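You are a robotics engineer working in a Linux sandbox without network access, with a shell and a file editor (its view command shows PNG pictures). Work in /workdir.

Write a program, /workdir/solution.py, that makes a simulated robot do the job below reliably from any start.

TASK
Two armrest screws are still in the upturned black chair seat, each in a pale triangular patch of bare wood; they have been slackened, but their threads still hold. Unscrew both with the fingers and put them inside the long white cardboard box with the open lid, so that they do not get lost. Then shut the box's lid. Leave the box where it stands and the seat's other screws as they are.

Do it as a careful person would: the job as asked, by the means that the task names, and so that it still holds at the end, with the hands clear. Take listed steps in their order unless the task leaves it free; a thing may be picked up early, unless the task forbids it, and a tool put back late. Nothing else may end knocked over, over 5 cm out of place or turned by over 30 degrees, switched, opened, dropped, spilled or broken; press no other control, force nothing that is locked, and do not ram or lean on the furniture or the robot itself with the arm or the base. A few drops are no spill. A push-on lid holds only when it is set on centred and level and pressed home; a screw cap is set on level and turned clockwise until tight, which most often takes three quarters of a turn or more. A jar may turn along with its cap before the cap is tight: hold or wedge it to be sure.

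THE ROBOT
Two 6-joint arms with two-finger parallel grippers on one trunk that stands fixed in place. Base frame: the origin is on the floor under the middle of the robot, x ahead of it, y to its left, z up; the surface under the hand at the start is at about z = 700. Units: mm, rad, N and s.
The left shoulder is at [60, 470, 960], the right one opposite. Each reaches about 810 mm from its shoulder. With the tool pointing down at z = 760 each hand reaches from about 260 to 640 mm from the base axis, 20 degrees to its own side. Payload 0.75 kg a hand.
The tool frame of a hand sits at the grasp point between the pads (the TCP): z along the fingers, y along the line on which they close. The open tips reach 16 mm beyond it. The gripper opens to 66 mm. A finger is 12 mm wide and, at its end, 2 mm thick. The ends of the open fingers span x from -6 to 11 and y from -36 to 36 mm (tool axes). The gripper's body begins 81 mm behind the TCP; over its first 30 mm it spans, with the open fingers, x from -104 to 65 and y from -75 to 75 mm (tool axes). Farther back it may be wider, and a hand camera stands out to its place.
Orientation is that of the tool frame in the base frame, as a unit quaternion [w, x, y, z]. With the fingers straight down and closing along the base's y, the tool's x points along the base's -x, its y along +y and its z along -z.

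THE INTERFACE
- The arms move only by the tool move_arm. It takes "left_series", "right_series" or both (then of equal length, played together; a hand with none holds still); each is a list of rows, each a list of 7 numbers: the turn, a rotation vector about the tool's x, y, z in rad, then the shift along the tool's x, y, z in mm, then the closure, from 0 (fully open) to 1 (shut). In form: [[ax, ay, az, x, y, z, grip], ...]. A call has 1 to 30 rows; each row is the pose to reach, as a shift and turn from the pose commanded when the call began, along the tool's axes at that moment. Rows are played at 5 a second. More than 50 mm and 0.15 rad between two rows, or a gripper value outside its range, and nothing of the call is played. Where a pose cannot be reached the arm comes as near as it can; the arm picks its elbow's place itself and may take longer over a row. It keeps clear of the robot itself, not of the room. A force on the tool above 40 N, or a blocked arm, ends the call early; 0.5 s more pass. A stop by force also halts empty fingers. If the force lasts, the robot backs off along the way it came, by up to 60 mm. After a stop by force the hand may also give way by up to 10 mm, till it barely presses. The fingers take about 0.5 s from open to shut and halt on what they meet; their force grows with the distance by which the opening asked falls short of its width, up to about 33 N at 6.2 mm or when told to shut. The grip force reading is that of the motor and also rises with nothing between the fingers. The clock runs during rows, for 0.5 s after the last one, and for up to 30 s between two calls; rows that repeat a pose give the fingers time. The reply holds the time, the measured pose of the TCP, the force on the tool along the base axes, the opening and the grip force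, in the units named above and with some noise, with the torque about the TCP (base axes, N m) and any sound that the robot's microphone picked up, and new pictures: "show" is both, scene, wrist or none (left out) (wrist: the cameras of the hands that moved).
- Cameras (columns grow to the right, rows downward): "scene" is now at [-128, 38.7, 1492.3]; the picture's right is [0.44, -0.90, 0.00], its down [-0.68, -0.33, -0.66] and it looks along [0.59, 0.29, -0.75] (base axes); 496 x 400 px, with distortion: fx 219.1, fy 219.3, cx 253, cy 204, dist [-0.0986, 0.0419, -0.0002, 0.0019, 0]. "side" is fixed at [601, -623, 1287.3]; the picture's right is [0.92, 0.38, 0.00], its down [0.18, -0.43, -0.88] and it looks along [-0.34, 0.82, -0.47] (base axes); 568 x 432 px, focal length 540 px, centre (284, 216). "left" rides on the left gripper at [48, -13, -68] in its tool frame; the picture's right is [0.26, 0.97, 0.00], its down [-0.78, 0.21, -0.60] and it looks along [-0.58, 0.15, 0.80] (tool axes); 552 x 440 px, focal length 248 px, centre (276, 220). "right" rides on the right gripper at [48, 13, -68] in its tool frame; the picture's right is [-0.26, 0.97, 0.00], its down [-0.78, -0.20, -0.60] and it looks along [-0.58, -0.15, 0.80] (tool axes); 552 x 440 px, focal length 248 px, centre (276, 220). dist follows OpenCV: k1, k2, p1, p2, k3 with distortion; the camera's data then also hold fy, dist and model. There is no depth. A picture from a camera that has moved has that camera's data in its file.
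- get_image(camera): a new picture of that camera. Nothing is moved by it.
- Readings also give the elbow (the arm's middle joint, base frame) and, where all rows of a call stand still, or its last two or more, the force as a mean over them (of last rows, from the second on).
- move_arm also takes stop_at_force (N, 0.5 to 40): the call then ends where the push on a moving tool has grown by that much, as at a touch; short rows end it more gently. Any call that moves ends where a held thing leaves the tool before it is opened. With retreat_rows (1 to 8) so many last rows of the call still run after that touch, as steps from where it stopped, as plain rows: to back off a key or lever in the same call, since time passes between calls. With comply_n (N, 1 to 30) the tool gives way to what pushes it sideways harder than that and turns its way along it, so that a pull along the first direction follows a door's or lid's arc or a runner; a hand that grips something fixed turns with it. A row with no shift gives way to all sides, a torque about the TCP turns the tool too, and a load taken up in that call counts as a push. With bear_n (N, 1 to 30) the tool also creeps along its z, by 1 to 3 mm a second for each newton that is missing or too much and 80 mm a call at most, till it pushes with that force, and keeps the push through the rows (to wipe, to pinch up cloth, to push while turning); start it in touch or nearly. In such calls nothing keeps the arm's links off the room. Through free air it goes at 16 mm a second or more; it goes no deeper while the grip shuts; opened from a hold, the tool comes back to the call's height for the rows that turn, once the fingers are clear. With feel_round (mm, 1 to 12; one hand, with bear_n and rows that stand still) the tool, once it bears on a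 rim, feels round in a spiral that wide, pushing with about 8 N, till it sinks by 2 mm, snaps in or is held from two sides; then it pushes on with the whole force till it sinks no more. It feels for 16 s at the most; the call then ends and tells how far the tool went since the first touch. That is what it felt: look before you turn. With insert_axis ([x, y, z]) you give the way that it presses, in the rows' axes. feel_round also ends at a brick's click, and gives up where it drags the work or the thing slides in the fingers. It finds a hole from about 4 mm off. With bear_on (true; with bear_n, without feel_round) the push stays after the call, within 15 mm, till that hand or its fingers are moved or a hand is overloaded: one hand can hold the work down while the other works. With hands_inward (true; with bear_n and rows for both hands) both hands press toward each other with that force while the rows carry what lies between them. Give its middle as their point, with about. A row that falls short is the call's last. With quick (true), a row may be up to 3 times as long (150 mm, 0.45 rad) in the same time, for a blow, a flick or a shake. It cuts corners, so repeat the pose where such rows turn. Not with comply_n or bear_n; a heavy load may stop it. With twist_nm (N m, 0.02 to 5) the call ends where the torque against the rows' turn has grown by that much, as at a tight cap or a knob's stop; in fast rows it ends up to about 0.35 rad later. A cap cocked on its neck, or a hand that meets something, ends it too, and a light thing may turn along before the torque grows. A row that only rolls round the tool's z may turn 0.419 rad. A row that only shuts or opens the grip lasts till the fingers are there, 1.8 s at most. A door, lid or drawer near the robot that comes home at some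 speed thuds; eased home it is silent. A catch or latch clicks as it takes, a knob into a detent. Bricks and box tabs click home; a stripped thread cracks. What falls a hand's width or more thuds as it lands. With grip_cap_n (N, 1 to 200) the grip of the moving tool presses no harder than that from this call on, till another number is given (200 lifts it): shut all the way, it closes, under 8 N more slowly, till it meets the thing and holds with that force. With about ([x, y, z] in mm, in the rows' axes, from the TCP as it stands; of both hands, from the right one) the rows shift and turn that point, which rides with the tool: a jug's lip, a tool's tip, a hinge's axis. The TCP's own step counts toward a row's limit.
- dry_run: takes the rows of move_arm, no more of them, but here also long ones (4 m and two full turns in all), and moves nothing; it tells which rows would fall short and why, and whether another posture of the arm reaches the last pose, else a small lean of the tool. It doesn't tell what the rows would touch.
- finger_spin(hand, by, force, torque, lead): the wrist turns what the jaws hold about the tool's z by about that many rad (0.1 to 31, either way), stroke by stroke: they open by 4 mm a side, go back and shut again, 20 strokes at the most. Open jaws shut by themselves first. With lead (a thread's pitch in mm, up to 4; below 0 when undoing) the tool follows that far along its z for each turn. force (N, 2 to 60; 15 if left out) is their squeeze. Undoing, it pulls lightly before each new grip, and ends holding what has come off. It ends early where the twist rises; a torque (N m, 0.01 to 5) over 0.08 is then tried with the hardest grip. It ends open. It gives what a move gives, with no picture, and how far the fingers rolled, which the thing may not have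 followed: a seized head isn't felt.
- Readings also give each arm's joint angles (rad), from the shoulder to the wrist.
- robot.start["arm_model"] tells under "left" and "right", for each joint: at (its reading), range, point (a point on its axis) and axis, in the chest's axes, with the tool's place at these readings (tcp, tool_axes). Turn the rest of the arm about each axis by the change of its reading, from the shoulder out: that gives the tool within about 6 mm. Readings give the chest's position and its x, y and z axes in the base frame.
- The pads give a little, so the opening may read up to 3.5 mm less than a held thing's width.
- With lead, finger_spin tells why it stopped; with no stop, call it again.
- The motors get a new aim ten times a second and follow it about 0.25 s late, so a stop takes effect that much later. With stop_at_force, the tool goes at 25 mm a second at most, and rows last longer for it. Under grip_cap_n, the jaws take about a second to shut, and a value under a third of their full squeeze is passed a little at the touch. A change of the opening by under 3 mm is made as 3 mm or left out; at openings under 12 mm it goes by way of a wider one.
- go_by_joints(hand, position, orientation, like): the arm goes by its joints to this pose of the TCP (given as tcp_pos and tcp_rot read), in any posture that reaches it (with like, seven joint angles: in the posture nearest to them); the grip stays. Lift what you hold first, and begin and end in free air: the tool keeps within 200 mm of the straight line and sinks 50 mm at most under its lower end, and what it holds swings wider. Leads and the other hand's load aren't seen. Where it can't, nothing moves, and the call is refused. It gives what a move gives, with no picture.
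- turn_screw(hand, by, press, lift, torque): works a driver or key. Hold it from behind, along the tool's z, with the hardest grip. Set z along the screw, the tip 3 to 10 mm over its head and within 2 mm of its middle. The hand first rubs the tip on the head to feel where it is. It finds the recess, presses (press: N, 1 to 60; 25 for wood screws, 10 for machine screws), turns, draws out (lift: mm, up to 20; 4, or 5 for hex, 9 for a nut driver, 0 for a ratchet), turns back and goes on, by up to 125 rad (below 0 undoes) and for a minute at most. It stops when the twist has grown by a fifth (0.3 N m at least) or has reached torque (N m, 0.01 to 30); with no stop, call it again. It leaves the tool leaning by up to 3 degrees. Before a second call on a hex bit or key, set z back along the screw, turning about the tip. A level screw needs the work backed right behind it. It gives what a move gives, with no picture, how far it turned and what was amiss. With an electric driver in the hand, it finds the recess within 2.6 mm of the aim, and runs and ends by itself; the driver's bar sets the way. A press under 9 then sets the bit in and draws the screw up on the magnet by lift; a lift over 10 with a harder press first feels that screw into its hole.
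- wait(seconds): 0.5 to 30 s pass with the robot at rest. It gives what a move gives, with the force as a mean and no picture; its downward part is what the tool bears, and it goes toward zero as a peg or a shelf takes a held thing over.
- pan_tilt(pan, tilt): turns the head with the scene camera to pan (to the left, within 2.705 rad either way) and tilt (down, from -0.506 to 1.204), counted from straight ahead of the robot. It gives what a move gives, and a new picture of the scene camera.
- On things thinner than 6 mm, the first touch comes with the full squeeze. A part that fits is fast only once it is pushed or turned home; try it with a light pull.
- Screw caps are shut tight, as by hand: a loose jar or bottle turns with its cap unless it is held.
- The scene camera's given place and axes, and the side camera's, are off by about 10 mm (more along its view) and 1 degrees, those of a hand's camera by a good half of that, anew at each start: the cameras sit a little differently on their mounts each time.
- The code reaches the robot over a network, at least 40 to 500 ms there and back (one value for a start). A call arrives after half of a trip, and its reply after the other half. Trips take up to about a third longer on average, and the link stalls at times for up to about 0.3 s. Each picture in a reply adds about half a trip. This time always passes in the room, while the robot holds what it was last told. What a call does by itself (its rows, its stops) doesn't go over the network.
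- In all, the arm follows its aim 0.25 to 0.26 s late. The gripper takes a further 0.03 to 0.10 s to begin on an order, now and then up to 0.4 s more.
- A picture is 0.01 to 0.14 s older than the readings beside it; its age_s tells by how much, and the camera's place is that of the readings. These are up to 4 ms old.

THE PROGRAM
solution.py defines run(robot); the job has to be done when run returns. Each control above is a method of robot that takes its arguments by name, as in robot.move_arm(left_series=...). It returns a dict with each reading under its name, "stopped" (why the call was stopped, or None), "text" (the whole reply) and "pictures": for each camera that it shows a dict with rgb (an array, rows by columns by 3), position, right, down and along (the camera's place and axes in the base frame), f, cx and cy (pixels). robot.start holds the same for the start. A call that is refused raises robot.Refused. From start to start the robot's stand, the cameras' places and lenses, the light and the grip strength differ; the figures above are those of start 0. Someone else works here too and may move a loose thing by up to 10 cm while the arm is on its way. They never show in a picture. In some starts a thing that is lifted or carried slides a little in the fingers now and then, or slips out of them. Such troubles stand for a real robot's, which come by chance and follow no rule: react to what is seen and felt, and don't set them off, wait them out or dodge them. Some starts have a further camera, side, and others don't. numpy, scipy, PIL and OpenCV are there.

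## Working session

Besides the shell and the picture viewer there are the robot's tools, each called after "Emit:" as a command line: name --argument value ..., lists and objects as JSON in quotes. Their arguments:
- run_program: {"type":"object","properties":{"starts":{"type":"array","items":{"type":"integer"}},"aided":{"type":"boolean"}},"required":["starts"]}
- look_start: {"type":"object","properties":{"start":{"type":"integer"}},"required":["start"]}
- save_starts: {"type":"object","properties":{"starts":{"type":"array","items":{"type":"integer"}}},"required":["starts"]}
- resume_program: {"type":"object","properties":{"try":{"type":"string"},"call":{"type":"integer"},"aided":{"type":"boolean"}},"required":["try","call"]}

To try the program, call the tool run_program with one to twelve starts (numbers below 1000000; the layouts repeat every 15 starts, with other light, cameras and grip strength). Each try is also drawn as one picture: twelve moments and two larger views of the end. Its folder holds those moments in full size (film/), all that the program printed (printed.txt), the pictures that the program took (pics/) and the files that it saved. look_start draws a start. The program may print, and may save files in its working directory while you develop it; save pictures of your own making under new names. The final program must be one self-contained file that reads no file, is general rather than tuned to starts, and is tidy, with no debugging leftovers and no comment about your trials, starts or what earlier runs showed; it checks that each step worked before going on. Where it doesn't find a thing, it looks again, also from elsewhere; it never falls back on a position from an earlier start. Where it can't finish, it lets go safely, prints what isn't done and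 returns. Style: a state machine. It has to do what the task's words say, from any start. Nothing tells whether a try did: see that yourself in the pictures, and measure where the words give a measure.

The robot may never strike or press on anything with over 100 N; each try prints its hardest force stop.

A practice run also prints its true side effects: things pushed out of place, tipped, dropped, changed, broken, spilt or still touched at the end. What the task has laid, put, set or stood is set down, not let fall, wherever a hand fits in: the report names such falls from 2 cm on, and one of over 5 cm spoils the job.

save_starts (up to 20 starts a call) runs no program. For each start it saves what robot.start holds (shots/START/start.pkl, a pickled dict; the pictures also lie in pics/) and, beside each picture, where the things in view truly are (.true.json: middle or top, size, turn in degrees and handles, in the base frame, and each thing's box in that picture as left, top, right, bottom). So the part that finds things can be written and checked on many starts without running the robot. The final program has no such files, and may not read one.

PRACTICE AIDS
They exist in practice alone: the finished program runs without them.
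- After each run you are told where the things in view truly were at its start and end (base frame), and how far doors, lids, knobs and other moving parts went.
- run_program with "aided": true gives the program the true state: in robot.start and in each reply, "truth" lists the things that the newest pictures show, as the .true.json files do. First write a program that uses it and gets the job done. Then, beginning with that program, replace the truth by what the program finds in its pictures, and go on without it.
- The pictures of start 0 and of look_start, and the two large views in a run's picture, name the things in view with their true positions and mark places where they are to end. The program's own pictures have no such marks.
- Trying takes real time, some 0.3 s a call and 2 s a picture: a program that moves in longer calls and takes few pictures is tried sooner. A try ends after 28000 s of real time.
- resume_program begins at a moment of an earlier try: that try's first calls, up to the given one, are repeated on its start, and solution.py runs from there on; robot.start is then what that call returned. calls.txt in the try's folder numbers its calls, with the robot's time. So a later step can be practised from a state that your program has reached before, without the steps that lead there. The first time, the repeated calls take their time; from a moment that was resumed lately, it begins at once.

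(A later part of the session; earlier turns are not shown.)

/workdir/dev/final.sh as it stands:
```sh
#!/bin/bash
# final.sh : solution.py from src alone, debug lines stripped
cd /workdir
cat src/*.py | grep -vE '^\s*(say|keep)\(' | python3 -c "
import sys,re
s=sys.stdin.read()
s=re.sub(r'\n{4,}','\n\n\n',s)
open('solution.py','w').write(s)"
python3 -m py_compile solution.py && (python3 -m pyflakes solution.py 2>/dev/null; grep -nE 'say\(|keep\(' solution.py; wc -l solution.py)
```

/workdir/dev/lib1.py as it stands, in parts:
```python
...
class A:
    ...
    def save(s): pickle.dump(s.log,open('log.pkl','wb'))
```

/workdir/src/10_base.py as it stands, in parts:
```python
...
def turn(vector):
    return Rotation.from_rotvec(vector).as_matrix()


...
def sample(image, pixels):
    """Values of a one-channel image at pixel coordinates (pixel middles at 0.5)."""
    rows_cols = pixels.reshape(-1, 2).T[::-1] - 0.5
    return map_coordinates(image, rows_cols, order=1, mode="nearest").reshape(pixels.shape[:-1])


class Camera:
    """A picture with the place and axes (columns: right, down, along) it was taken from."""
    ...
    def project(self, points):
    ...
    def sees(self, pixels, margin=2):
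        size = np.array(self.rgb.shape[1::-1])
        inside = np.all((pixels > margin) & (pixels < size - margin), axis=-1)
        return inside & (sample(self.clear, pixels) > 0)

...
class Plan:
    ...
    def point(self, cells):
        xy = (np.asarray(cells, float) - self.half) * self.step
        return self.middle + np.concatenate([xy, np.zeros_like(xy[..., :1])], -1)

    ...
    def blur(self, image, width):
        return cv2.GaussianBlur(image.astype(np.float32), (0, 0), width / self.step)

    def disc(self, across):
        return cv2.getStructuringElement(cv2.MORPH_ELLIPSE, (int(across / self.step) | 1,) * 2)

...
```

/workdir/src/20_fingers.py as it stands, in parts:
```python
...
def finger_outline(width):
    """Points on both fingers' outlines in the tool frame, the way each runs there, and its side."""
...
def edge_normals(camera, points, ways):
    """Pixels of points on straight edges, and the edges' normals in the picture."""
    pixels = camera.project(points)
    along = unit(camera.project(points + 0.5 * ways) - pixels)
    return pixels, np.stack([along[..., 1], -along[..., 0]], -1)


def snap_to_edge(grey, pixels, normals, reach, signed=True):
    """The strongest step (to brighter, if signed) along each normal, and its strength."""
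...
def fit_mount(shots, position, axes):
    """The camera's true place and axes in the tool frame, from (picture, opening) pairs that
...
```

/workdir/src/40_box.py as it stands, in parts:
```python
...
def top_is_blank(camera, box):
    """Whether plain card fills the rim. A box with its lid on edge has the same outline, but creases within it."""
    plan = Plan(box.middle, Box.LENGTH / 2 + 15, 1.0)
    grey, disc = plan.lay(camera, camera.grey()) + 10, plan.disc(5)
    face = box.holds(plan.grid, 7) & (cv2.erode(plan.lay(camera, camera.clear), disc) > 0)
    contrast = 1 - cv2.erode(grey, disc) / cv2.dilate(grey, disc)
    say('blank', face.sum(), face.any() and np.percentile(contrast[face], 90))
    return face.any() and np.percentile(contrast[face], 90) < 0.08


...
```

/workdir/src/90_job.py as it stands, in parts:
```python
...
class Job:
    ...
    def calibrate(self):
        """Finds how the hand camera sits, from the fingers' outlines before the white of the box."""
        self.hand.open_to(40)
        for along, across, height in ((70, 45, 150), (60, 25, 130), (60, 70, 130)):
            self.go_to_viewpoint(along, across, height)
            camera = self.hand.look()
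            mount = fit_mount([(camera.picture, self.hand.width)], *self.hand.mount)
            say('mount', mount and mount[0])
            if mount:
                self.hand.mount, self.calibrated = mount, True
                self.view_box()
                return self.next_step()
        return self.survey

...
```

```bash
cd /workdir && sed -i 's/np.percentile(contrast\[face\], 90) < 0.08/np.percentile(contrast[face], 90) < 0.05/' src/40_box.py && cat src/20_fingers.py src/30_cross.py src/35_patch.py src/50_fallen.py; dev/final.sh; awk 'length>120{print FILENAME":"FNR": "length}' solution.py
```

```text
# ---------------------------------------------------------------- the hand camera's mount

# Outline of a fingertip as the hand camera sees it (tool x, distance from the pad's face, tool z).
FINGER_OUTLINES = {-1: [[13.9, 14.8, -14], [7.9, 1.8, TIP], [7.9, 0, TIP], [-2.1, 0, TIP], [-13.1, 3.0, -14]],
                   1: [[14.0, 14.1, -14], [7.8, 1.4, TIP], [7.8, 0, TIP], [-2.0, 0, TIP], [-13.3, 3.2, -14]]}


def finger_outline(width):
    """Points on both fingers' outlines in the tool frame, the way each runs there, and its side."""
    points, ways, sides = [], [], []
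    for side, outline in FINGER_OUTLINES.items():
        corners = np.array(outline)
        corners[:, 1] = side * (corners[:, 1] + width / 2)
        for k, count, first, last in ((0, 14, 0.0, 0.94), (2, 5, 0.2, 0.8), (3, 14, 0.06, 1.0)):
            way = corners[k + 1] - corners[k]
            points += [corners[k] + t * way for t in np.linspace(first, last, count)]
            ways += [unit(way)] * count
            sides += [side] * count
    return np.array(points), np.array(ways), np.array(sides)


def clear_of_fingers(camera, width):
    """Mask of what the fingers and a screw between them leave free, for a camera placed in the tool frame."""
    mask = np.ones(camera.rgb.shape[:2], np.uint8)
    for side, outline in FINGER_OUTLINES.items():
        corners = np.array(outline)
        corners[:, 1] = side * (corners[:, 1] + width / 2)
        pixels = camera.project(corners)
        pixels[0], pixels[4] = pixels[1] + 9 * (pixels[0] - pixels[1]), pixels[3] + 9 * (pixels[4] - pixels[3])
        cv2.fillPoly(mask, [pixels.round().astype(np.int32)], 0)
    if width < 16:
        for z, radius in ((7, 26), (16, 20), (26, 16)):
            cv2.circle(mask, camera.project(np.array([0.0, 0.0, z])).astype(int), radius, 0, -1)
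    return cv2.erode(mask, np.ones((9, 9), np.uint8))


def edge_normals(camera, points, ways):
    """Pixels of points on straight edges, and the edges' normals in the picture."""
    pixels = camera.project(points)
    along = unit(camera.project(points + 0.5 * ways) - pixels)
    return pixels, np.stack([along[..., 1], -along[..., 0]], -1)


def snap_to_edge(grey, pixels, normals, reach, signed=True):
    """The strongest step (to brighter, if signed) along each normal, and its strength."""
    steps = np.arange(-reach - 2, reach + 2.01, 0.25)
    values = sample(grey, pixels[:, None] + steps[None, :, None] * normals[:, None])
    rise = values[:, 8:] - values[:, :-8]
    rise = rise if signed else abs(rise)
    best = rise[:, 4:-4].argmax(1) + 4
    near = np.take_along_axis(rise, best[:, None] + np.arange(-4, 5), 1)
    weight = np.clip(near - 0.4 * near[:, 4:5], 0, None) + 1e-6
    offset = steps[4:-4][best] + (weight * np.arange(-4, 5) * 0.25).sum(1) / weight.sum(1)
    return pixels + offset[:, None] * normals, near[:, 4]


def fit_mount(shots, position, axes):
    """The camera's true place and axes in the tool frame, from (picture, opening) pairs that
    show the dark fingers before something bright. None if the fingers aren't made out."""
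    shifts = np.stack(np.meshgrid(*[np.arange(-27, 27.1, 1.5)] * 3), -1).reshape(-1, 3)
    score, data = 0, []
    for picture, width in shots:
        camera = Camera(picture, position, axes)
        grey = camera.grey()
        points, ways, sides = finger_outline(width)
        near = points[:, 2] > 4
        outward = (edge_normals(camera, points, ways)[1] * -sides[:, None])[near]
        pixels = camera.project(points[near][None] - shifts[:, None])
        score = score + (sample(grey, pixels + 4 * outward) - sample(grey, pixels - 4 * outward)).sum(1)
        data.append((picture, grey, points, ways, sides))

    def placed(picture, x):
        return Camera(picture, position + x[:3], turn(x[3:]) @ axes)

    x = np.r_[shifts[score.argmax()], 0, 0, 0]
    for reach in (9, 5, 3, 2):
        seen = []
        for picture, grey, points, ways, sides in data:
            pixels, normals = edge_normals(placed(picture, x), points, ways)
            edges, strength = snap_to_edge(grey, pixels, normals * -sides[:, None], reach)
            good = strength > 20
            seen.append((picture, points[good], ways[good], edges[good]))

        def misfit(x):
            parts = []
            for picture, points, ways, edges in seen:
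                pixels, normals = edge_normals(placed(picture, x), points, ways)
                parts.append(((edges - pixels) * normals).sum(1) / 0.3)
            return np.concatenate(parts + [x[:3] / 20, x[3:] / 0.008])

        fit = least_squares(misfit, x, loss="soft_l1", x_scale=[1, 1, 1, 0.01, 0.01, 0.01])
        x = fit.x
    agreeing = (abs(fit.fun[:-6]) < 2).sum() / sum(len(d[2]) for d in data)
    return (position + x[:3], turn(x[3:]) @ axes) if agreeing > 0.55 else None


def find_cross(camera, near, reach):
    """The dark cross of a screw head within reach of a point, looked for on that point's level.
    Returns its pixel, its angle (of period 90 degrees) and its contrast."""
    plan = Plan(near, reach + 5, 0.25)
    image = np.log(plan.lay(camera, camera.grey(0.3)) + 12)
    image = cv2.GaussianBlur(image, (0, 0), 1.0)
    rim = int(5 / plan.step)
    size = image.shape[0] - 2 * rim

    def shifted(radius, angle):
        x, y = rim + np.array([np.cos(angle), np.sin(angle)]) * radius / plan.step
        return cv2.warpAffine(image, np.array([[1, 0, x], [0, 1, y]]), (size, size),
                              flags=cv2.INTER_LINEAR | cv2.WARP_INVERSE_MAP)

    angles = np.arange(12) * np.pi / 24
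    strict, smooth = [], []
    for angle in angles:
        quarters = angle + np.arange(4) * np.pi / 2
        arms = np.array([(shifted(1.0, a) + shifted(1.9, a)) / 2 for a in quarters])
        gaps = np.array([(shifted(2.4, a + np.pi / 4) + shifted(3.3, a + np.pi / 4)) / 2 for a in quarters])
        beside = np.minimum(gaps, np.roll(gaps, 1, 0))
        strict.append(np.minimum((beside - arms).min(0), gaps.min(0) - shifted(0, 0)))
        smooth.append(gaps.mean(0) - arms.mean(0))
    score = np.array(strict) + 0.3 * np.minimum(smooth, 2 * np.array(strict))
    k, row, col = np.unravel_index(score.argmax(), score.shape)
    rows, cols = slice(max(row - 3, 0), row + 4), slice(max(col - 3, 0), col + 4)
    local = np.array(smooth)[:, rows, cols]
    weight = np.clip(local - 0.85 * local.max(), 0, None) + 1e-9
    index = np.mgrid[rows.start:rows.start + local.shape[1], cols.start:cols.start + local.shape[2]]
    row_col = (index * weight.sum(0)).sum((1, 2)) / weight.sum()
    angle = np.angle((weight.sum((1, 2)) * np.exp(4j * angles)).sum()) / 4
    return camera.project(plan.point(row_col[::-1] + rim)), angle, float(strict[k][row, col])




def locate(sightings, guess):
    """The point that (camera, pixel) sightings meet in, and the lean that the cameras have in common."""
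    def misfit(x):
        errors = [camera.leaned([x[3], x[4], 0]).project(x[:3]) - pixel for camera, pixel in sightings]
        return np.r_[np.ravel(errors), x[3:] / 0.03]

    fit = least_squares(misfit, np.r_[guess, 0, 0], loss="soft_l1", f_scale=2, x_scale=[1, 1, 1, 0.01, 0.01])
    return fit.x[:3], np.r_[fit.x[3:], 0], abs(fit.fun[:-2]).max()


# ---------------------------------------------------------------- seeing the seat's bare patches

Patch = namedtuple("Patch", "place area strength")


def tan_map(camera, plan):
    """How much small spots on the plan stand out as bare wood from a dark ground."""
    colours = plan.lay(camera, camera.rgb.astype(np.float32))
    disc = plan.disc(48)
    ground = cv2.blur(cv2.morphologyEx(plan.blur(colours, 3), cv2.MORPH_OPEN, disc), (len(disc) // 4 | 1,) * 2) + 8
    relative = (colours + 8) / ground
    return np.clip(relative[..., 0] - relative[..., 2], 0, None) * (plan.lay(camera, camera.clear) > 0)


def find_patches(camera, plan):
    """The islands of bare wood in the dark cloth."""
    tan = tan_map(camera, plan)
    smooth = plan.blur(tan, 7)
    grey = plan.blur(plan.lay(camera, camera.grey()), 3)
    peaks = (smooth >= cv2.dilate(smooth, np.ones((int(30 / plan.step) | 1,) * 2))) & (smooth > 0.1)
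    angles = np.arange(24) * np.pi / 12
    ring = np.stack([np.cos(angles), np.sin(angles)], -1) * 29 / plan.step
    patches = []
    for row, col in np.argwhere(peaks):
        cell = np.array([col, row], float)
        around = sample(grey, cell + 0.5 + ring)
        if np.sort(sample(smooth, cell + 0.5 + ring))[-2] > 0.4 * smooth[row, col] \
                or np.sort(around)[-4] > 1.5 * np.median(around) + 8 or not camera.sees(camera.project(plan.point(cell))):
            continue
        near = plan.distance(plan.point(cell)) < 21
        weight = np.clip(tan[near] / np.quantile(tan[near], 0.98), 0, 1)
        weight[weight < 0.3] = 0
        patches.append(Patch(weight @ plan.grid[near] / weight.sum(), weight.sum() * plan.step ** 2, smooth[row, col]))
    return patches


def patch_level(cameras, head):
    """The height at which the pictures agree on the outline of the patch round a screw."""
    warmth = [(camera.rgb[..., 0].astype(np.float32) - camera.rgb[..., 2]) for camera in cameras]
    levels, misfits = head[2] - np.arange(0, 32, 0.5), []
    for level in levels:
        plan = Plan(np.r_[head[:2], level], 20, 0.8)
        laid = np.array([plan.lay(camera, image) for camera, image in zip(cameras, warmth)])
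        laid = (laid - laid.mean((1, 2), keepdims=True)) / (laid.std((1, 2), keepdims=True) + 1e-3)
        misfits.append(laid.std(0).mean())
    return levels[np.argmin(misfits)]


# ---------------------------------------------------------------- seeing a screw that has fallen on the seat

Fallen = namedtuple("Fallen", "head heading")
HEAD_MIDDLE = SCREW_LENGTH - 2.5  # from the foot


def silhouette(camera, plan, foot, way):
    """The cells of the plan that a screw would hide."""
    side = unit(np.cross(way, [0.3, 0.8, 0.5]))
    circle = turn(np.arange(12)[:, None] * np.pi / 6 * way) @ side
    mask = np.zeros(plan.grid.shape[:2], np.uint8)
    for part in (((0, 3.0), (16, 3.0)), ((16, 6.5), (18, 5.5), (SCREW_LENGTH, 2.0))):
        points = np.concatenate([foot + length * way + radius * circle for length, radius in part])
        cells = (camera.on_level(camera.project(points), plan.middle[2]) - plan.middle)[:, :2] / plan.step + plan.half
        cv2.fillConvexPoly(mask, cv2.convexHull((cells * 8).astype(np.int32)), 1, shift=3)
    return mask.astype(np.float32)


def lay_cloth(camera, plan, box):
    """The logarithm of the colours on the plan, and where these belong to the seat's dark cloth or lie on it."""
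    colours = np.log(plan.blur(plan.lay(camera, camera.rgb), 0.7) + 15)
    free = camera.clear * (cv2.dilate(box_mask(camera, box), np.ones((21, 21))) == 0)
    seen = cv2.erode(plan.lay(camera, free), plan.disc(4)) > 0
    middle = seen & (plan.distance(plan.middle) < 70)
    if not middle.any():
        return colours, middle
    tint = plan.blur(colours, 2) - np.median(colours[middle], axis=0)
    cloth = seen & (abs(tint[..., 0] - tint[..., 2]) < 0.12) & (tint.mean(2) < 0.7)
    cloth = cv2.morphologyEx(cv2.erode(cloth.astype(np.uint8), plan.disc(8)), cv2.MORPH_CLOSE, plan.disc(56))
    return colours, seen & (cloth > 0)


def changes_on_cloth(earlier, now, plan, box, hole):
    """What a picture shows on the cloth that none of the earlier ones did, and where they can tell.
    In these the screw still stands in its hole; hole is the top of its head there."""
    def detail(colours, cloth):
        return np.clip(colours - plan.blur(colours, 4), -0.3, 0.3) * cv2.erode(cloth * np.float32(1), plan.disc(8))[..., None]

    new, new_cloth = lay_cloth(now, plan, box)
    least, rim = np.full_like(new, np.inf), int(12 / plan.step)
    for camera in earlier:
        old, old_cloth = lay_cloth(camera, plan, box)
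        old_cloth &= cv2.dilate(silhouette(camera, plan, hole - UP * SCREW_LENGTH, UP), plan.disc(5)) == 0
        match = cv2.matchTemplate(detail(old, old_cloth), detail(new, new_cloth)[rim:-rim, rim:-rim], cv2.TM_CCORR)
        shift = rim - np.array(np.unravel_index(match.argmax(), match.shape))
        old, both = np.roll(old, shift, (0, 1)), np.roll(old_cloth, shift, (0, 1)) & new_cloth
        if not both.any():
            continue
        light = np.where(both[..., None], new - old, np.median((new - old)[both], axis=0))
        old = old + cv2.medianBlur(np.uint8(np.clip(128 + 100 * light, 0, 255)), len(plan.disc(45))) / np.float32(100) - 1.28
        change = new - np.clip(new, cv2.erode(old, plan.disc(4)), cv2.dilate(old, plan.disc(4)))
        smaller = both & (abs(change).max(2) < abs(least).max(2))
        least[smaller] = change[smaller]
    return np.nan_to_num(least, posinf=0), np.isfinite(least[..., 0])


def find_fallen(earlier, now, plan, box, hole, searched):
    """The screw that a picture shows on the cloth and the earlier ones did not, or None."""
    change, seen = changes_on_cloth(earlier, now, plan, box, hole)
    searched = searched & seen
    crisp = cv2.morphologyEx(change, cv2.MORPH_GRADIENT, plan.disc(2)).max(2)
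    brighter = change.max(2) * (plan.distance(hole) > 14)  # round the hole, the screw's own shadow has gone
    unlike_shadow = np.maximum.reduce([brighter / 0.1, abs(change[..., 0] - change[..., 2]) / 0.1, crisp / 0.3])
    strength = plan.blur(np.clip(2 * unlike_shadow - 0.8, 0, 1) * searched, 4)
    overhead = np.linalg.norm((now.pivot - hole)[:2]) < 35
    strength[plan.distance(hole) < 20] *= 1.7 * overhead   # a part of it is masked there, and slant views mislead
    say('fallen strength', round(strength.max(), 3))
    if strength.max() < 0.54:
        return None
    evidence = ((np.clip(unlike_shadow, 0, 1) - 0.4) * searched).astype(np.float32)
    return fit_fallen(now, plan, evidence, plan.strongest(strength), hole)


def fit_fallen(camera, plan, evidence, near, hole):
    """The screw that best covers the evidence: standing, with its cross in view, or lying, maybe with its foot in the hole."""
    def cover(foot, way):
        return cv2.filter2D(evidence, -1, silhouette(camera, Plan(near, 26, plan.step), foot, way))

    best, fallen = -np.inf, None
    for heading in np.arange(24) * np.pi / 12:
        way = turn(UP * heading) @ unit(np.array([1, 0, 0.25]))
        foot = near + UP * 2.5 - way * [1, 1, 0] * SCREW_LENGTH / 2
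        score = cover(foot, way) + 30 * (plan.distance(hole + near - foot) < 3) - 1e3 * (plan.distance(near) > 14)
        if score.max() > best:
            best, fallen = score.max(), Fallen(foot + HEAD_MIDDLE * way + plan.strongest(score) - near, heading)
    top = near[2] + SCREW_LENGTH
    pixel, _, contrast = find_cross(camera, camera.on_level(camera.project(near), top), 7)
    foot = camera.on_level(pixel, top) - UP * SCREW_LENGTH
    standing = cover(foot, UP).flat[plan.distance(near).argmin()]
    say('fallen score', round(best), round(contrast, 2), round(standing))
    if contrast * standing > 0.4 * best:
        return Fallen(foot + HEAD_MIDDLE * UP, 0.0)
    return None if contrast > 0.55 and best < 55 else fallen  # a cross and little else is the empty hole
1243 solution.py
solution.py:295: 122
solution.py:551: 126
solution.py:564: 125
solution.py:588: 127
```

```bash
cd /workdir && cp -r src /tmp/src_bak && grep -n "signed\|find_cross(\|fit_mount(\|other\b" src/*.py | cut -c1-150 && python3 - <<'EOF'
def sub(p,a,b,n=1):
    s=open(p).read(); assert s.count(a)>=1,(p,a); 
    if n==1: assert s.count(a)==1,(p,a,s.count(a))
    open(p,'w').write(s.replace(a,b))
p='src/20_fingers.py'
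sub(p,'''def snap_to_edge(grey, pixels, normals, reach, signed=True):
    """The strongest step (to brighter, if signed) along each normal, and its strength."""''','''def snap_to_edge(grey, pixels, normals, reach):
    """The strongest step to brighter along each normal, and its strength."""''')
sub(p,"    rise = rise if signed else abs(rise)\n","")
s=open(p).read(); i=s.index('def fit_mount')
s=s[:i]+'''def fit_mount(picture, width, position, axes):
    """The camera's true place and axes in the tool frame, from a picture that shows the dark fingers
    before something bright. None if the fingers aren't made out."""
    def placed(x):
        return Camera(picture, position + x[:3], turn(x[3:]) @ axes)

    camera = placed(np.zeros(6))
    grey = camera.grey()
    points, ways, sides = finger_outline(width)
    near = points[:, 2] > 4
    outward = (edge_normals(camera, points, ways)[1] * -sides[:, None])[near]
    shifts = np.stack(np.meshgrid(*[np.arange(-27, 27.1, 1.5)] * 3), -1).reshape(-1, 3)
    pixels = camera.project(points[near][None] - shifts[:, None])
    score = (sample(grey, pixels + 4 * outward) - sample(grey, pixels - 4 * outward)).sum(1)
    x = np.r_[shifts[score.argmax()], 0, 0, 0]
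    for reach in (9, 5, 3, 2):
        pixels, normals = edge_normals(placed(x), points, ways)
        edges, strength = snap_to_edge(grey, pixels, normals * -sides[:, None], reach)
        good = strength > 20

        def misfit(x):
            pixels, normals = edge_normals(placed(x), points[good], ways[good])
            return np.r_[((edges[good] - pixels) * normals).sum(1) / 0.3, x[:3] / 20, x[3:] / 0.008]

        fit = least_squares(misfit, x, loss="soft_l1", x_scale=[1, 1, 1, 0.01, 0.01, 0.01])
        x = fit.x
    agreeing = (abs(fit.fun[:-6]) < 2).sum()
    return (position + x[:3], turn(x[3:]) @ axes) if agreeing > 0.55 * len(points) else None
'''
open(p,'w').write(s)
p='src/90_job.py'
sub(p,"fit_mount([(camera.picture, self.hand.width)], *self.hand.mount)","fit_mount(camera.picture, self.hand.width, *self.hand.mount)")
sub(p,"pixel, _, contrast = find_cross","pixel, contrast = find_cross")
p='src/50_fallen.py'
sub(p,"pixel, _, contrast = find_cross","pixel, contrast = find_cross")
sub(p,'''        return np.clip(colours - plan.blur(colours, 4), -0.3, 0.3) * cv2.erode(cloth * np.float32(1), plan.disc(8))[..., None]
''','''        inner = cv2.erode(cloth.astype(np.float32), plan.disc(8))
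        return np.clip(colours - plan.blur(colours, 4), -0.3, 0.3) * inner[..., None]
''')
sub(p,'''        old = old + cv2.medianBlur(np.uint8(np.clip(128 + 100 * light, 0, 255)), len(plan.disc(45))) / np.float32(100) - 1.28
''','''        light = cv2.medianBlur(np.uint8(np.clip(128 + 100 * light, 0, 255)), len(plan.disc(45)))
        old = old + (light.astype(np.float32) - 128) / 100
''')
sub(p,'''    """The screw that best covers the evidence: standing, with its cross in view, or lying, maybe with its foot in the hole."""''','''    """The screw that best covers the evidence: standing, with its cross in view, or lying,
    maybe with its foot in the hole."""''')
p='src/30_cross.py'
sub(p,'''def find_cross(''','''# ---------------------------------------------------------------- seeing a screw's head

def find_cross(''')
sub(p,"Returns its pixel, its angle (of period 90 degrees) and its contrast.","Returns its pixel and its contrast.")
sub(p,"    angle = np.angle((weight.sum((1, 2)) * np.exp(4j * angles)).sum()) / 4\n","")
sub(p,"rim)), angle, float(","rim)), float(")
sub(p,'''    angles = np.arange(12) * np.pi / 24
    strict, smooth = [], []
    for angle in angles:''','''    strict, smooth = [], []
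    for angle in np.arange(12) * np.pi / 24:''')
p='src/35_patch.py'
sub(p,'''        if np.sort(sample(smooth, cell + 0.5 + ring))[-2] > 0.4 * smooth[row, col] \\
                or np.sort(around)[-4] > 1.5 * np.median(around) + 8 or not camera.sees(camera.project(plan.point(cell))):
            continue''','''        alone = np.sort(sample(smooth, cell + 0.5 + ring))[-2] <= 0.4 * smooth[row, col]
        in_cloth = np.sort(around)[-4] <= 1.5 * np.median(around) + 8
        if not (alone and in_cloth and camera.sees(camera.project(plan.point(cell)))):
            continue''')
EOF
dev/final.sh; awk 'length>120{print FILENAME":"FNR": "length}' solution.py; sed -n 120,135p solution.py; grep -n -B3 "^# ------" solution.py | head -60
```

```text
src/10_base.py:90:        other, matrix = copy.copy(self), turn(lean)
src/10_base.py:91:        other.position, other.axes = self.pivot + matrix @ (self.position - self.pivot), matrix @ self.axes
src/10_base.py:92:        return other
src/20_fingers.py:44:def snap_to_edge(grey, pixels, normals, reach, signed=True):
src/20_fingers.py:45:    """The strongest step (to brighter, if signed) along each normal, and its strength."""
src/20_fingers.py:49:    rise = rise if signed else abs(rise)
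src/20_fingers.py:57:def fit_mount(shots, position, axes):
src/30_cross.py:1:def find_cross(camera, near, reach):
src/40_box.py:181:    """A small dark thing on the box's floor other than the known ones (all in the box's axes), or None."""
src/50_fallen.py:89:    pixel, _, contrast = find_cross(camera, camera.on_level(camera.project(near), top), 7)
src/90_job.py:22:        self.hand, self.other = Hand(robot, "left"), Hand(robot, "right")
src/90_job.py:82:        self.other.go(PARKED, DOWN)
src/90_job.py:115:        """Looks at the box anew, from other places if need be. Returns the picture that showed it, or None."""
src/90_job.py:140:            mount = fit_mount([(camera.picture, self.hand.width)], *self.hand.mount)
src/90_job.py:162:            seen.sort(key=lambda other: np.linalg.norm(other - place))
src/90_job.py:173:        pixel, _, contrast = find_cross(camera, near, reach)
src/90_job.py:309:        """A pose with the screw's foot just over the floor, the hand clear of the card and of the other screw."""
src/90_job.py:314:            apart = min([np.linalg.norm((place - box.place(other))[:2]) for other in self.placed] + [26])
1234 solution.py
    def disc(self, across):
        return cv2.getStructuringElement(cv2.MORPH_ELLIPSE, (int(across / self.step) | 1,) * 2)

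    def lay(self, camera, image):
        pixels = np.clip(camera.project(self.grid), -50, 5000).astype(np.float32) - 0.5
        return cv2.remap(image, pixels[..., 0], pixels[..., 1], cv2.INTER_LINEAR)


# ---------------------------------------------------------------- the hand camera's mount

# Outline of a fingertip as the hand camera sees it (tool x, distance from the pad's face, tool z).
FINGER_OUTLINES = {-1: [[13.9, 14.8, -14], [7.9, 1.8, TIP], [7.9, 0, TIP], [-2.1, 0, TIP], [-13.1, 3.0, -14]],
                   1: [[14.0, 14.1, -14], [7.8, 1.4, TIP], [7.8, 0, TIP], [-2.0, 0, TIP], [-13.3, 3.2, -14]]}


def finger_outline(width):
125-        return cv2.remap(image, pixels[..., 0], pixels[..., 1], cv2.INTER_LINEAR)
126-
127-
128:# ---------------------------------------------------------------- the hand camera's mount
--
208-        x = fit.x
209-    agreeing = (abs(fit.fun[:-6]) < 2).sum()
210-    return (position + x[:3], turn(x[3:]) @ axes) if agreeing > 0.55 * len(points) else None
211:# ---------------------------------------------------------------- seeing a screw's head
--
252-    return fit.x[:3], np.r_[fit.x[3:], 0], abs(fit.fun[:-2]).max()
253-
254-
255:# ---------------------------------------------------------------- seeing the seat's bare patches
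--
301-    return levels[np.argmin(misfits)]
302-
303-
304:# ---------------------------------------------------------------- seeing the box
--
500-    return box.local(np.average(plan.grid[near], axis=0, weights=strength[near]))
501-
502-
503:# ---------------------------------------------------------------- seeing a screw that has fallen on the seat
--
596-    return None if contrast > 0.55 and best < 55 else fallen  # a cross and little else is the empty hole
597-
598-
599:# ---------------------------------------------------------------- moving a hand
--
729-        return camera.leaned(self.lean)
730-
731-
732:# ---------------------------------------------------------------- room for the hand in the box
--
755-    return beyond[:, 1:].max(1).min()
756-
757-
758:# ---------------------------------------------------------------- the job
```

```bash
cd /workdir && sed -i '1i\\n' src/30_cross.py && dev/final.sh && sed -n 206,218p solution.py && md5sum solution.py && cp solution.py dev/solution_v2.py
```

```text
1236 solution.py

        fit = least_squares(misfit, x, loss="soft_l1", x_scale=[1, 1, 1, 0.01, 0.01, 0.01])
        x = fit.x
    agreeing = (abs(fit.fun[:-6]) < 2).sum()
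    return (position + x[:3], turn(x[3:]) @ axes) if agreeing > 0.55 * len(points) else None


# ---------------------------------------------------------------- seeing a screw's head

def find_cross(camera, near, reach):
    """The dark cross of a screw head within reach of a point, looked for on that point's level.
    Returns its pixel and its contrast."""
    plan = Plan(near, reach + 5, 0.25)
cd5875bc8124a4281fdfdee2a7e7ac17  solution.py
```

Emit:
run_program --starts '[48,49,50,51,52,53,54,55,56,57,58,59]'

```text
start 48: the program ran to its end; ended at 236 s after 148 calls; force stops 0; side effects: none; picture: runs/038_start48/film.png
truly, at the start (base frame, mm): chair seat middle [462.0, 246.0, 728.0], turned -90.0 degrees; long white box lid middle [350.0, 29.0, 814.0], turned to 150.0 degrees (shut 0.0, open 150.0); long white box middle [350.0, -80.0, 742.0], turned 0.0 degrees; corner screw middle [300.0, 76.0, 750.0], turned -90.0 degrees; armrest screw middle [287.0, 195.0, 762.0], turned -90.0 degrees; plate screw middle [393.0, 160.0, 750.0], turned -90.0 degrees; armrest screw middle [287.0, 310.0, 762.0], turned -90.0 degrees; plate screw middle [535.0, 160.0, 750.0], turned -90.0 degrees; plate screw middle [393.0, 365.0, 750.0], turned -90.0 degrees
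truly, at the end (base frame, mm): chair seat middle [462.0, 246.0, 728.0], turned -90.0 degrees; long white box lid middle [350.0, -84.0, 785.0], turned to -0.0 degrees (shut 0.0, open 150.0); corner screw middle [299.0, 76.0, 750.0], turned -90.0 degrees; plate screw middle [393.0, 365.0, 750.0], turned -90.0 degrees
truly, parts that move: long white box lid turns from 0 (shut) to 150 (open) degrees: 150 at the start, -0 to 150 on the way, -0 at the end; tilt lock lever slides from 0 (shut) to 20 (open) mm: 0 at the start, 0 to 0 on the way, 0 at the end

start 49: the program ran to its end; ended at 234 s after 135 calls; force stops 0; side effects: none; picture: runs/038_start49/film.png
truly, at the start (base frame, mm): chair seat middle [513.0, 346.0, 728.0], turned -90.0 degrees; long white box lid middle [400.0, 129.0, 814.0], turned to 150.0 degrees (shut 0.0, open 150.0); long white box middle [400.0, 20.0, 742.0], turned 0.0 degrees; corner screw middle [350.0, 176.0, 750.0], turned -90.0 degrees; armrest screw middle [337.0, 295.0, 762.0], turned -90.0 degrees; plate screw middle [443.0, 260.0, 750.0], turned -90.0 degrees; armrest screw middle [337.0, 410.0, 762.0], turned -90.0 degrees; plate screw middle [585.0, 260.0, 750.0], turned -90.0 degrees; plate screw middle [443.0, 465.0, 750.0], turned -90.0 degrees
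truly, at the end (base frame, mm): chair seat middle [512.0, 346.0, 728.0], turned -90.0 degrees; long white box lid middle [400.0, 18.0, 785.0], turned to -0.0 degrees (shut 0.0, open 150.0); corner screw middle [349.0, 176.0, 750.0], turned -90.0 degrees; plate screw middle [442.0, 260.0, 750.0], turned -90.0 degrees; plate screw middle [443.0, 465.0, 750.0], turned -90.0 degrees; plate screw middle [584.0, 260.0, 750.0], turned -90.0 degrees
truly, parts that move: long white box lid turns from 0 (shut) to 150 (open) degrees: 150 at the start, -0 to 150 on the way, -0 at the end; tilt lock lever slides from 0 (shut) to 20 (open) mm: 0 at the start, 0 to 0 on the way, 0 at the end

start 50: the program ran to its end; ended at 313 s after 164 calls; force stops 0; side effects: none; picture: runs/038_start50/film.png
truly, at the start (base frame, mm): chair seat middle [513.0, 296.0, 728.0], turned -90.0 degrees; long white box lid middle [400.0, 79.0, 814.0], turned to 150.0 degrees (shut 0.0, open 150.0); long white box middle [400.0, -30.0, 742.0], turned 0.0 degrees; armrest screw middle [337.0, 245.0, 762.0], turned -90.0 degrees; armrest screw middle [337.0, 360.0, 762.0], turned -90.0 degrees; corner screw middle [350.0, 126.0, 750.0], turned -90.0 degrees; plate screw middle [443.0, 210.0, 750.0], turned -90.0 degrees; plate screw middle [443.0, 415.0, 750.0], turned -90.0 degrees; plate screw middle [585.0, 210.0, 750.0], turned -90.0 degrees; plate screw middle [585.0, 415.0, 750.0], turned -90.0 degrees
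truly, at the end (base frame, mm): chair seat middle [511.0, 295.0, 728.0], turned -90.0 degrees; long white box lid middle [400.0, -32.0, 785.0], turned to -0.0 degrees (shut 0.0, open 150.0); plate screw middle [441.0, 209.0, 750.0], turned -90.0 degrees; corner screw middle [349.0, 124.0, 750.0], turned -90.0 degrees; plate screw middle [440.0, 414.0, 750.0], turned -90.0 degrees; plate screw middle [583.0, 210.0, 750.0], turned -90.0 degrees; plate screw middle [582.0, 415.0, 750.0], turned -90.0 degrees; long white box middle [400.0, -30.0, 742.0], turned 0.0 degrees; armrest screw middle [351.0, -28.0, 709.0], turned 4.0 degrees
truly, parts that move: long white box lid turns from 0 (shut) to 150 (open) degrees: 150 at the start, -0 to 150 on the way, -0 at the end; tilt lock lever slides from 0 (shut) to 20 (open) mm: 0 at the start, 0 to 0 on the way, 0 at the end
turn_screw: stopped in row 3 (left hand): the held thing left the tool; the commanded pose is now the measured one

start 51: the program ran to its end; ended at 231 s after 138 calls; force stops 0; side effects: none; picture: runs/038_start51/film.png
truly, at the start (base frame, mm): chair seat middle [462.0, 246.0, 728.0], turned -90.0 degrees; long white box lid middle [350.0, 29.0, 814.0], turned to 150.0 degrees (shut 0.0, open 150.0); long white box middle [350.0, -80.0, 742.0], turned 0.0 degrees; armrest screw middle [287.0, 195.0, 762.0], turned -90.0 degrees; plate screw middle [393.0, 160.0, 750.0], turned -90.0 degrees; corner screw middle [300.0, 76.0, 750.0], turned -90.0 degrees; armrest screw middle [287.0, 310.0, 762.0], turned -90.0 degrees; plate screw middle [393.0, 365.0, 750.0], turned -90.0 degrees; plate screw middle [535.0, 160.0, 750.0], turned -90.0 degrees; plate screw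 middle [535.0, 365.0, 750.0], turned -90.0 degrees
truly, at the end (base frame, mm): chair seat middle [462.0, 246.0, 728.0], turned -90.0 degrees; long white box lid middle [350.0, -83.0, 785.0], turned to -0.0 degrees (shut 0.0, open 150.0); plate screw middle [392.0, 160.0, 750.0], turned -90.0 degrees; corner screw middle [299.0, 76.0, 750.0], turned -90.0 degrees; plate screw middle [392.0, 365.0, 750.0], turned -90.0 degrees; plate screw middle [534.0, 160.0, 750.0], turned -90.0 degrees; long white box middle [350.0, -81.0, 742.0], turned 0.0 degrees; armrest screw middle [261.0, -66.0, 714.0], turned 108.0 degrees; armrest screw middle [303.0, -81.0, 709.0], turned 86.0 degrees; plate screw middle [534.0, 365.0, 750.0], turned -90.0 degrees
truly, parts that move: long white box lid turns from 0 (shut) to 150 (open) degrees: 150 at the start, -0 to 150 on the way, -0 at the end; tilt lock lever slides from 0 (shut) to 20 (open) mm: 0 at the start, 0 to 0 on the way, 0 at the end

start 52: the program ran to its end; ended at 227 s after 132 calls; force stops 0; side effects: none; picture: runs/038_start52/film.png
truly, at the start (base frame, mm): chair seat middle [512.0, 346.0, 728.0], turned -90.0 degrees; long white box lid middle [400.0, 129.0, 814.0], turned to 150.0 degrees (shut 0.0, open 150.0); armrest screw middle [337.0, 295.0, 762.0], turned -90.0 degrees; plate screw middle [443.0, 260.0, 750.0], turned -90.0 degrees; armrest screw middle [337.0, 410.0, 762.0], turned -90.0 degrees; corner screw middle [350.0, 176.0, 750.0], turned -90.0 degrees; long white box middle [400.0, 20.0, 742.0], turned 0.0 degrees; plate screw middle [443.0, 465.0, 750.0], turned -90.0 degrees; plate screw middle [585.0, 260.0, 750.0], turned -90.0 degrees; plate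 screw middle [585.0, 465.0, 750.0], turned -90.0 degrees
truly, at the end (base frame, mm): chair seat middle [512.0, 346.0, 728.0], turned -90.0 degrees; long white box lid middle [400.0, 18.0, 785.0], turned to -0.0 degrees (shut 0.0, open 150.0); plate screw middle [442.0, 260.0, 750.0], turned -90.0 degrees; corner screw middle [349.0, 176.0, 750.0], turned -90.0 degrees; plate screw middle [443.0, 465.0, 750.0], turned -90.0 degrees; plate screw middle [584.0, 260.0, 750.0], turned -90.0 degrees; plate screw middle [585.0, 465.0, 750.0], turned -90.0 degrees; long white box middle [400.0, 20.0, 742.0], turned 0.0 degrees; armrest screw middle [353.0, 22.0, 714.0], turned 104.0 degrees; armrest screw middle [384.0, 21.0, 714.0], turned 109.0 degrees
truly, parts that move: long white box lid turns from 0 (shut) to 150 (open) degrees: 150 at the start, -0 to 150 on the way, -0 at the end; tilt lock lever slides from 0 (shut) to 20 (open) mm: 0 at the start, 0 to 0 on the way, 0 at the end

start 53: the program ran to its end; ended at 278 s after 129 calls; force stops 0; side effects: none; picture: runs/038_start53/film.png
truly, at the start (base frame, mm): chair seat middle [513.0, 296.0, 728.0], turned -90.0 degrees; long white box lid middle [400.0, 79.0, 814.0], turned to 150.0 degrees (shut 0.0, open 150.0); armrest screw middle [337.0, 245.0, 762.0], turned -90.0 degrees; long white box middle [400.0, -30.0, 742.0], turned 0.0 degrees; corner screw middle [350.0, 126.0, 750.0], turned -90.0 degrees; armrest screw middle [337.0, 360.0, 762.0], turned -90.0 degrees; plate screw middle [443.0, 210.0, 750.0], turned -90.0 degrees
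truly, at the end (base frame, mm): chair seat middle [512.0, 296.0, 728.0], turned -90.0 degrees; long white box lid middle [400.0, -34.0, 785.0], turned to -0.0 degrees (shut 0.0, open 150.0); corner screw middle [349.0, 126.0, 750.0], turned -90.0 degrees; plate screw middle [443.0, 415.0, 750.0], turned -90.0 degrees; long white box middle [400.0, -32.0, 742.0], turned 0.0 degrees
truly, parts that move: long white box lid turns from 0 (shut) to 150 (open) degrees: 150 at the start, -0 to 150 on the way, -0 at the end; tilt lock lever slides from 0 (shut) to 20 (open) mm: 0 at the start, 0 to 0 on the way, 0 at the end

start 54: the program ran to its end; ended at 227 s after 126 calls; force stops 0; side effects: none; picture: runs/038_start54/film.png
truly, at the start (base frame, mm): chair seat middle [513.0, 346.0, 728.0], turned -90.0 degrees; long white box lid middle [400.0, 129.0, 814.0], turned to 150.0 degrees (shut 0.0, open 150.0); long white box middle [400.0, 20.0, 742.0], turned 0.0 degrees; armrest screw middle [337.0, 410.0, 762.0], turned -90.0 degrees; plate screw middle [443.0, 465.0, 750.0], turned -90.0 degrees; plate screw middle [443.0, 260.0, 750.0], turned -90.0 degrees; plate screw middle [585.0, 465.0, 750.0], turned -90.0 degrees; plate screw middle [585.0, 260.0, 750.0], turned -90.0 degrees
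truly, at the end (base frame, mm): chair seat middle [513.0, 346.0, 728.0], turned -90.0 degrees; long white box lid middle [400.0, 18.0, 785.0], turned to -0.0 degrees (shut 0.0, open 150.0); plate screw middle [443.0, 465.0, 750.0], turned -90.0 degrees; plate screw middle [443.0, 260.0, 750.0], turned -90.0 degrees; plate screw middle [585.0, 260.0, 750.0], turned -90.0 degrees; corner screw middle [350.0, 176.0, 750.0], turned -90.0 degrees
truly, parts that move: long white box lid turns from 0 (shut) to 150 (open) degrees: 150 at the start, -0 to 150 on the way, -0 at the end; tilt lock lever slides from 0 (shut) to 20 (open) mm: 0 at the start, 0 to 0 on the way, 0 at the end

start 55: the program ran to its end; ended at 249 s after 149 calls; force stops 0; side effects: none; picture: runs/038_start55/film.png
truly, at the start (base frame, mm): chair seat middle [512.0, 296.0, 728.0], turned -90.0 degrees; long white box lid middle [400.0, 79.0, 814.0], turned to 150.0 degrees (shut 0.0, open 150.0); long white box middle [400.0, -30.0, 742.0], turned 0.0 degrees; corner screw middle [350.0, 126.0, 750.0], turned -90.0 degrees; armrest screw middle [337.0, 245.0, 762.0], turned -90.0 degrees; armrest screw middle [337.0, 360.0, 762.0], turned -90.0 degrees; plate screw middle [443.0, 210.0, 750.0], turned -90.0 degrees; plate screw middle [443.0, 415.0, 750.0], turned -90.0 degrees; plate screw middle [585.0, 210.0, 750.0], turned -90.0 degrees
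truly, at the end (base frame, mm): chair seat middle [512.0, 296.0, 728.0], turned -90.0 degrees; long white box lid middle [400.0, -32.0, 785.0], turned to -0.0 degrees (shut 0.0, open 150.0); corner screw middle [349.0, 126.0, 750.0], turned -90.0 degrees; plate screw middle [443.0, 415.0, 750.0], turned -90.0 degrees
truly, parts that move: long white box lid turns from 0 (shut) to 150 (open) degrees: 150 at the start, -0 to 150 on the way, -0 at the end; tilt lock lever slides from 0 (shut) to 20 (open) mm: 0 at the start, 0 to 0 on the way, 0 at the end

start 56: the program ran to its end; ended at 248 s after 132 calls; force stops 0; side effects: none; picture: runs/038_start56/film.png
truly, at the start (base frame, mm): chair seat middle [512.0, 296.0, 728.0], turned -90.0 degrees; long white box lid middle [400.0, 79.0, 814.0], turned to 150.0 degrees (shut 0.0, open 150.0); corner screw middle [350.0, 126.0, 750.0], turned -90.0 degrees; long white box middle [400.0, -30.0, 742.0], turned 0.0 degrees; armrest screw middle [337.0, 245.0, 762.0], turned -90.0 degrees; armrest screw middle [337.0, 360.0, 762.0], turned -90.0 degrees; plate screw middle [443.0, 210.0, 750.0], turned -90.0 degrees; plate screw middle [443.0, 415.0, 750.0], turned -90.0 degrees
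truly, at the end (base frame, mm): chair seat middle [512.0, 296.0, 728.0], turned -90.0 degrees; long white box lid middle [400.0, -32.0, 785.0], turned to -0.0 degrees (shut 0.0, open 150.0); plate screw middle [442.0, 211.0, 750.0], turned -90.0 degrees; corner screw middle [348.0, 127.0, 750.0], turned -90.0 degrees; plate screw middle [442.0, 416.0, 750.0], turned -90.0 degrees
truly, parts that move: long white box lid turns from 0 (shut) to 150 (open) degrees: 150 at the start, -0 to 150 on the way, -0 at the end; tilt lock lever slides from 0 (shut) to 20 (open) mm: 0 at the start, 0 to 0 on the way, 0 at the end

start 57: the program ran to its end; ended at 219 s after 135 calls; force stops 0; side effects: none; picture: runs/038_start57/film.png
truly, at the start (base frame, mm): chair seat middle [512.0, 296.0, 728.0], turned -90.0 degrees; long white box lid middle [400.0, 79.0, 814.0], turned to 150.0 degrees (shut 0.0, open 150.0); armrest screw middle [337.0, 245.0, 762.0], turned -90.0 degrees; long white box middle [400.0, -30.0, 742.0], turned 0.0 degrees; corner screw middle [350.0, 126.0, 750.0], turned -90.0 degrees; armrest screw middle [337.0, 360.0, 762.0], turned -90.0 degrees; plate screw middle [443.0, 210.0, 750.0], turned -90.0 degrees
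truly, at the end (base frame, mm): chair seat middle [512.0, 296.0, 728.0], turned -90.0 degrees; long white box lid middle [400.0, -32.0, 785.0], turned to -0.0 degrees (shut 0.0, open 150.0); corner screw middle [349.0, 126.0, 750.0], turned -90.0 degrees; plate screw middle [442.0, 415.0, 750.0], turned -90.0 degrees
truly, parts that move: long white box lid turns from 0 (shut) to 150 (open) degrees: 150 at the start, -0 to 150 on the way, -0 at the end; tilt lock lever slides from 0 (shut) to 20 (open) mm: 0 at the start, 0 to 0 on the way, 0 at the end

start 58: the program ran to its end; ended at 258 s after 145 calls; force stops 0; side effects: none; picture: runs/038_start58/film.png
truly, at the start (base frame, mm): chair seat middle [512.0, 296.0, 728.0], turned -90.0 degrees; long white box lid middle [400.0, 79.0, 814.0], turned to 150.0 degrees (shut 0.0, open 150.0); armrest screw middle [337.0, 245.0, 762.0], turned -90.0 degrees; long white box middle [400.0, -30.0, 742.0], turned 0.0 degrees; plate screw middle [443.0, 210.0, 750.0], turned -90.0 degrees; corner screw middle [350.0, 126.0, 750.0], turned -90.0 degrees; armrest screw middle [337.0, 360.0, 762.0], turned -90.0 degrees; plate screw middle [443.0, 415.0, 750.0], turned -90.0 degrees; plate screw middle [585.0, 210.0, 750.0], turned -90.0 degrees; plate screw middle [585.0, 415.0, 750.0], turned -90.0 degrees
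truly, at the end (base frame, mm): chair seat middle [512.0, 296.0, 728.0], turned -90.0 degrees; long white box lid middle [400.0, -33.0, 785.0], turned to -0.0 degrees (shut 0.0, open 150.0); corner screw middle [349.0, 126.0, 750.0], turned -90.0 degrees; plate screw middle [443.0, 415.0, 750.0], turned -90.0 degrees; plate screw middle [584.0, 210.0, 750.0], turned -90.0 degrees; long white box middle [400.0, -31.0, 742.0], turned 0.0 degrees; armrest screw middle [352.0, -18.0, 709.0], turned 143.0 degrees; armrest screw middle [362.0, -41.0, 714.0], turned 110.0 degrees; plate screw middle [585.0, 415.0, 750.0], turned -90.0 degrees
truly, parts that move: long white box lid turns from 0 (shut) to 150 (open) degrees: 150 at the start, -0 to 150 on the way, -0 at the end; tilt lock lever slides from 0 (shut) to 20 (open) mm: 0 at the start, 0 to 0 on the way, 0 at the end

start 59: the program ran to its end; ended at 244 s after 130 calls; force stops 0; side effects: none; picture: runs/038_start59/film.png
truly, at the start (base frame, mm): chair seat middle [513.0, 296.0, 728.0], turned -90.0 degrees; long white box lid middle [400.0, 79.0, 814.0], turned to 150.0 degrees (shut 0.0, open 150.0); long white box middle [400.0, -30.0, 742.0], turned 0.0 degrees; plate screw middle [443.0, 415.0, 750.0], turned -90.0 degrees; armrest screw middle [337.0, 360.0, 762.0], turned -90.0 degrees; plate screw middle [443.0, 210.0, 750.0], turned -90.0 degrees; armrest screw middle [337.0, 245.0, 762.0], turned -90.0 degrees; plate screw middle [585.0, 415.0, 750.0], turned -90.0 degrees; plate screw middle [585.0, 210.0, 750.0], turned -90.0 degrees; tilt lock lever middle [616.0, 594.0, 721.0], slid to 0.0 (shut 0.0, open 20.0)
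truly, at the end (base frame, mm): chair seat middle [513.0, 296.0, 728.0], turned -90.0 degrees; long white box lid middle [400.0, -36.0, 785.0], turned to -0.0 degrees (shut 0.0, open 150.0); plate screw middle [443.0, 415.0, 750.0], turned -90.0 degrees; plate screw middle [585.0, 415.0, 750.0], turned -90.0 degrees; plate screw middle [585.0, 210.0, 750.0], turned -90.0 degrees; corner screw middle [349.0, 126.0, 750.0], turned -90.0 degrees; tilt lock lever middle [616.0, 594.0, 721.0], slid to 0.0 (shut 0.0, open 20.0)
truly, parts that move: long white box lid turns from 0 (shut) to 150 (open) degrees: 150 at the start, -0 to 150 on the way, -0 at the end; tilt lock lever slides from 0 (shut) to 20 (open) mm: 0 at the start, 0 to 0 on the way, 0 at the end
```

```bash
cd /workdir && ls runs/038_start50 runs/038_start50/pics | head -80; cat runs/038_start*/printed.txt; sed -n 1,12p runs/038_start50/calls.txt | cut -c1-200
```

```text
runs/038_start50:
calls.txt
film
film.png
pics
printed.txt
solution.py

runs/038_start50/pics:
000_left.json
000_left.png
000_right.json
000_right.png
000_scene.json
000_scene.png
000_side.json
000_side.png
002_scene.json
002_scene.png
007_left.json
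007_left.png
009_left.json
009_left.png
015_left.json
015_left.png
020_left.json
020_left.png
023_left.json
023_left.png
025_left.json
025_left.png
030_left.json
030_left.png
035_left.json
035_left.png
041_left.json
041_left.png
045_left.json
045_left.png
059_left.json
059_left.png
064_left.json
064_left.png
067_left.json
067_left.png
070_left.json
070_left.png
075_left.json
075_left.png
080_left.json
080_left.png
087_left.json
087_left.png
105_left.json
105_left.png
122_left.json
122_left.png
127_left.json
127_left.png
132_left.json
132_left.png
134_left.json
134_left.png
136_left.json
136_left.png
142_left.json
142_left.png
147_left.json
147_left.png
152_left.json
152_left.png
170_left.json
170_left.png
184_left.json
184_left.png
196_left.json
196_left.png
turn_screw: stopped in row 3 (left hand): the held thing left the tool; the commanded pose is now the measured one
1 3.3 s move_arm
2 4.7 s pan_tilt
3 6.8 s move_arm
4 10.1 s move_arm
5 11.6 s move_arm
6 12.7 s move_arm
7 14.8 s move_arm
8 15.9 s move_arm
9 17.6 s move_arm
10 21.7 s move_arm
11 23.2 s move_arm
12 24.3 s move_arm
```

```bash
cd /workdir && cat > dev/ends.py <<'EOF'
# ends.py NNN [first count] -> /tmp/m.png : the last view of the open box and the last view of all, per try
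import sys,glob,re
from PIL import Image, ImageDraw
runs=sorted(glob.glob(f'/workdir/runs/{sys.argv[1]}_start*'),key=lambda r:int(r.split('start')[-1]))
a=int(sys.argv[2]) if len(sys.argv)>2 else 0; n=int(sys.argv[3]) if len(sys.argv)>3 else 12
runs=runs[a:a+n]
W,H=260,300; cols=3
M=Image.new('RGB',(cols*(W+330),H*((len(runs)+cols-1)//cols)))
for i,r in enumerate(runs):
    P=sorted(glob.glob(r+'/pics/*_left.png'))
    o=Image.open(P[-2]).crop((70,0,330,300)); s=Image.open(P[-1]).crop((68,0,552,440)).resize((330,300))
    ImageDraw.Draw(o).text((3,3),r.split('/')[-1],fill=(255,255,0))
    x,y=(i%cols)*(W+330),(i//cols)*H
    M.paste(o,(x,y)); M.paste(s,(x+W,y))
M.save('/tmp/m.png')
EOF
python3 dev/ends.py 038
```

```text
(no output)
```

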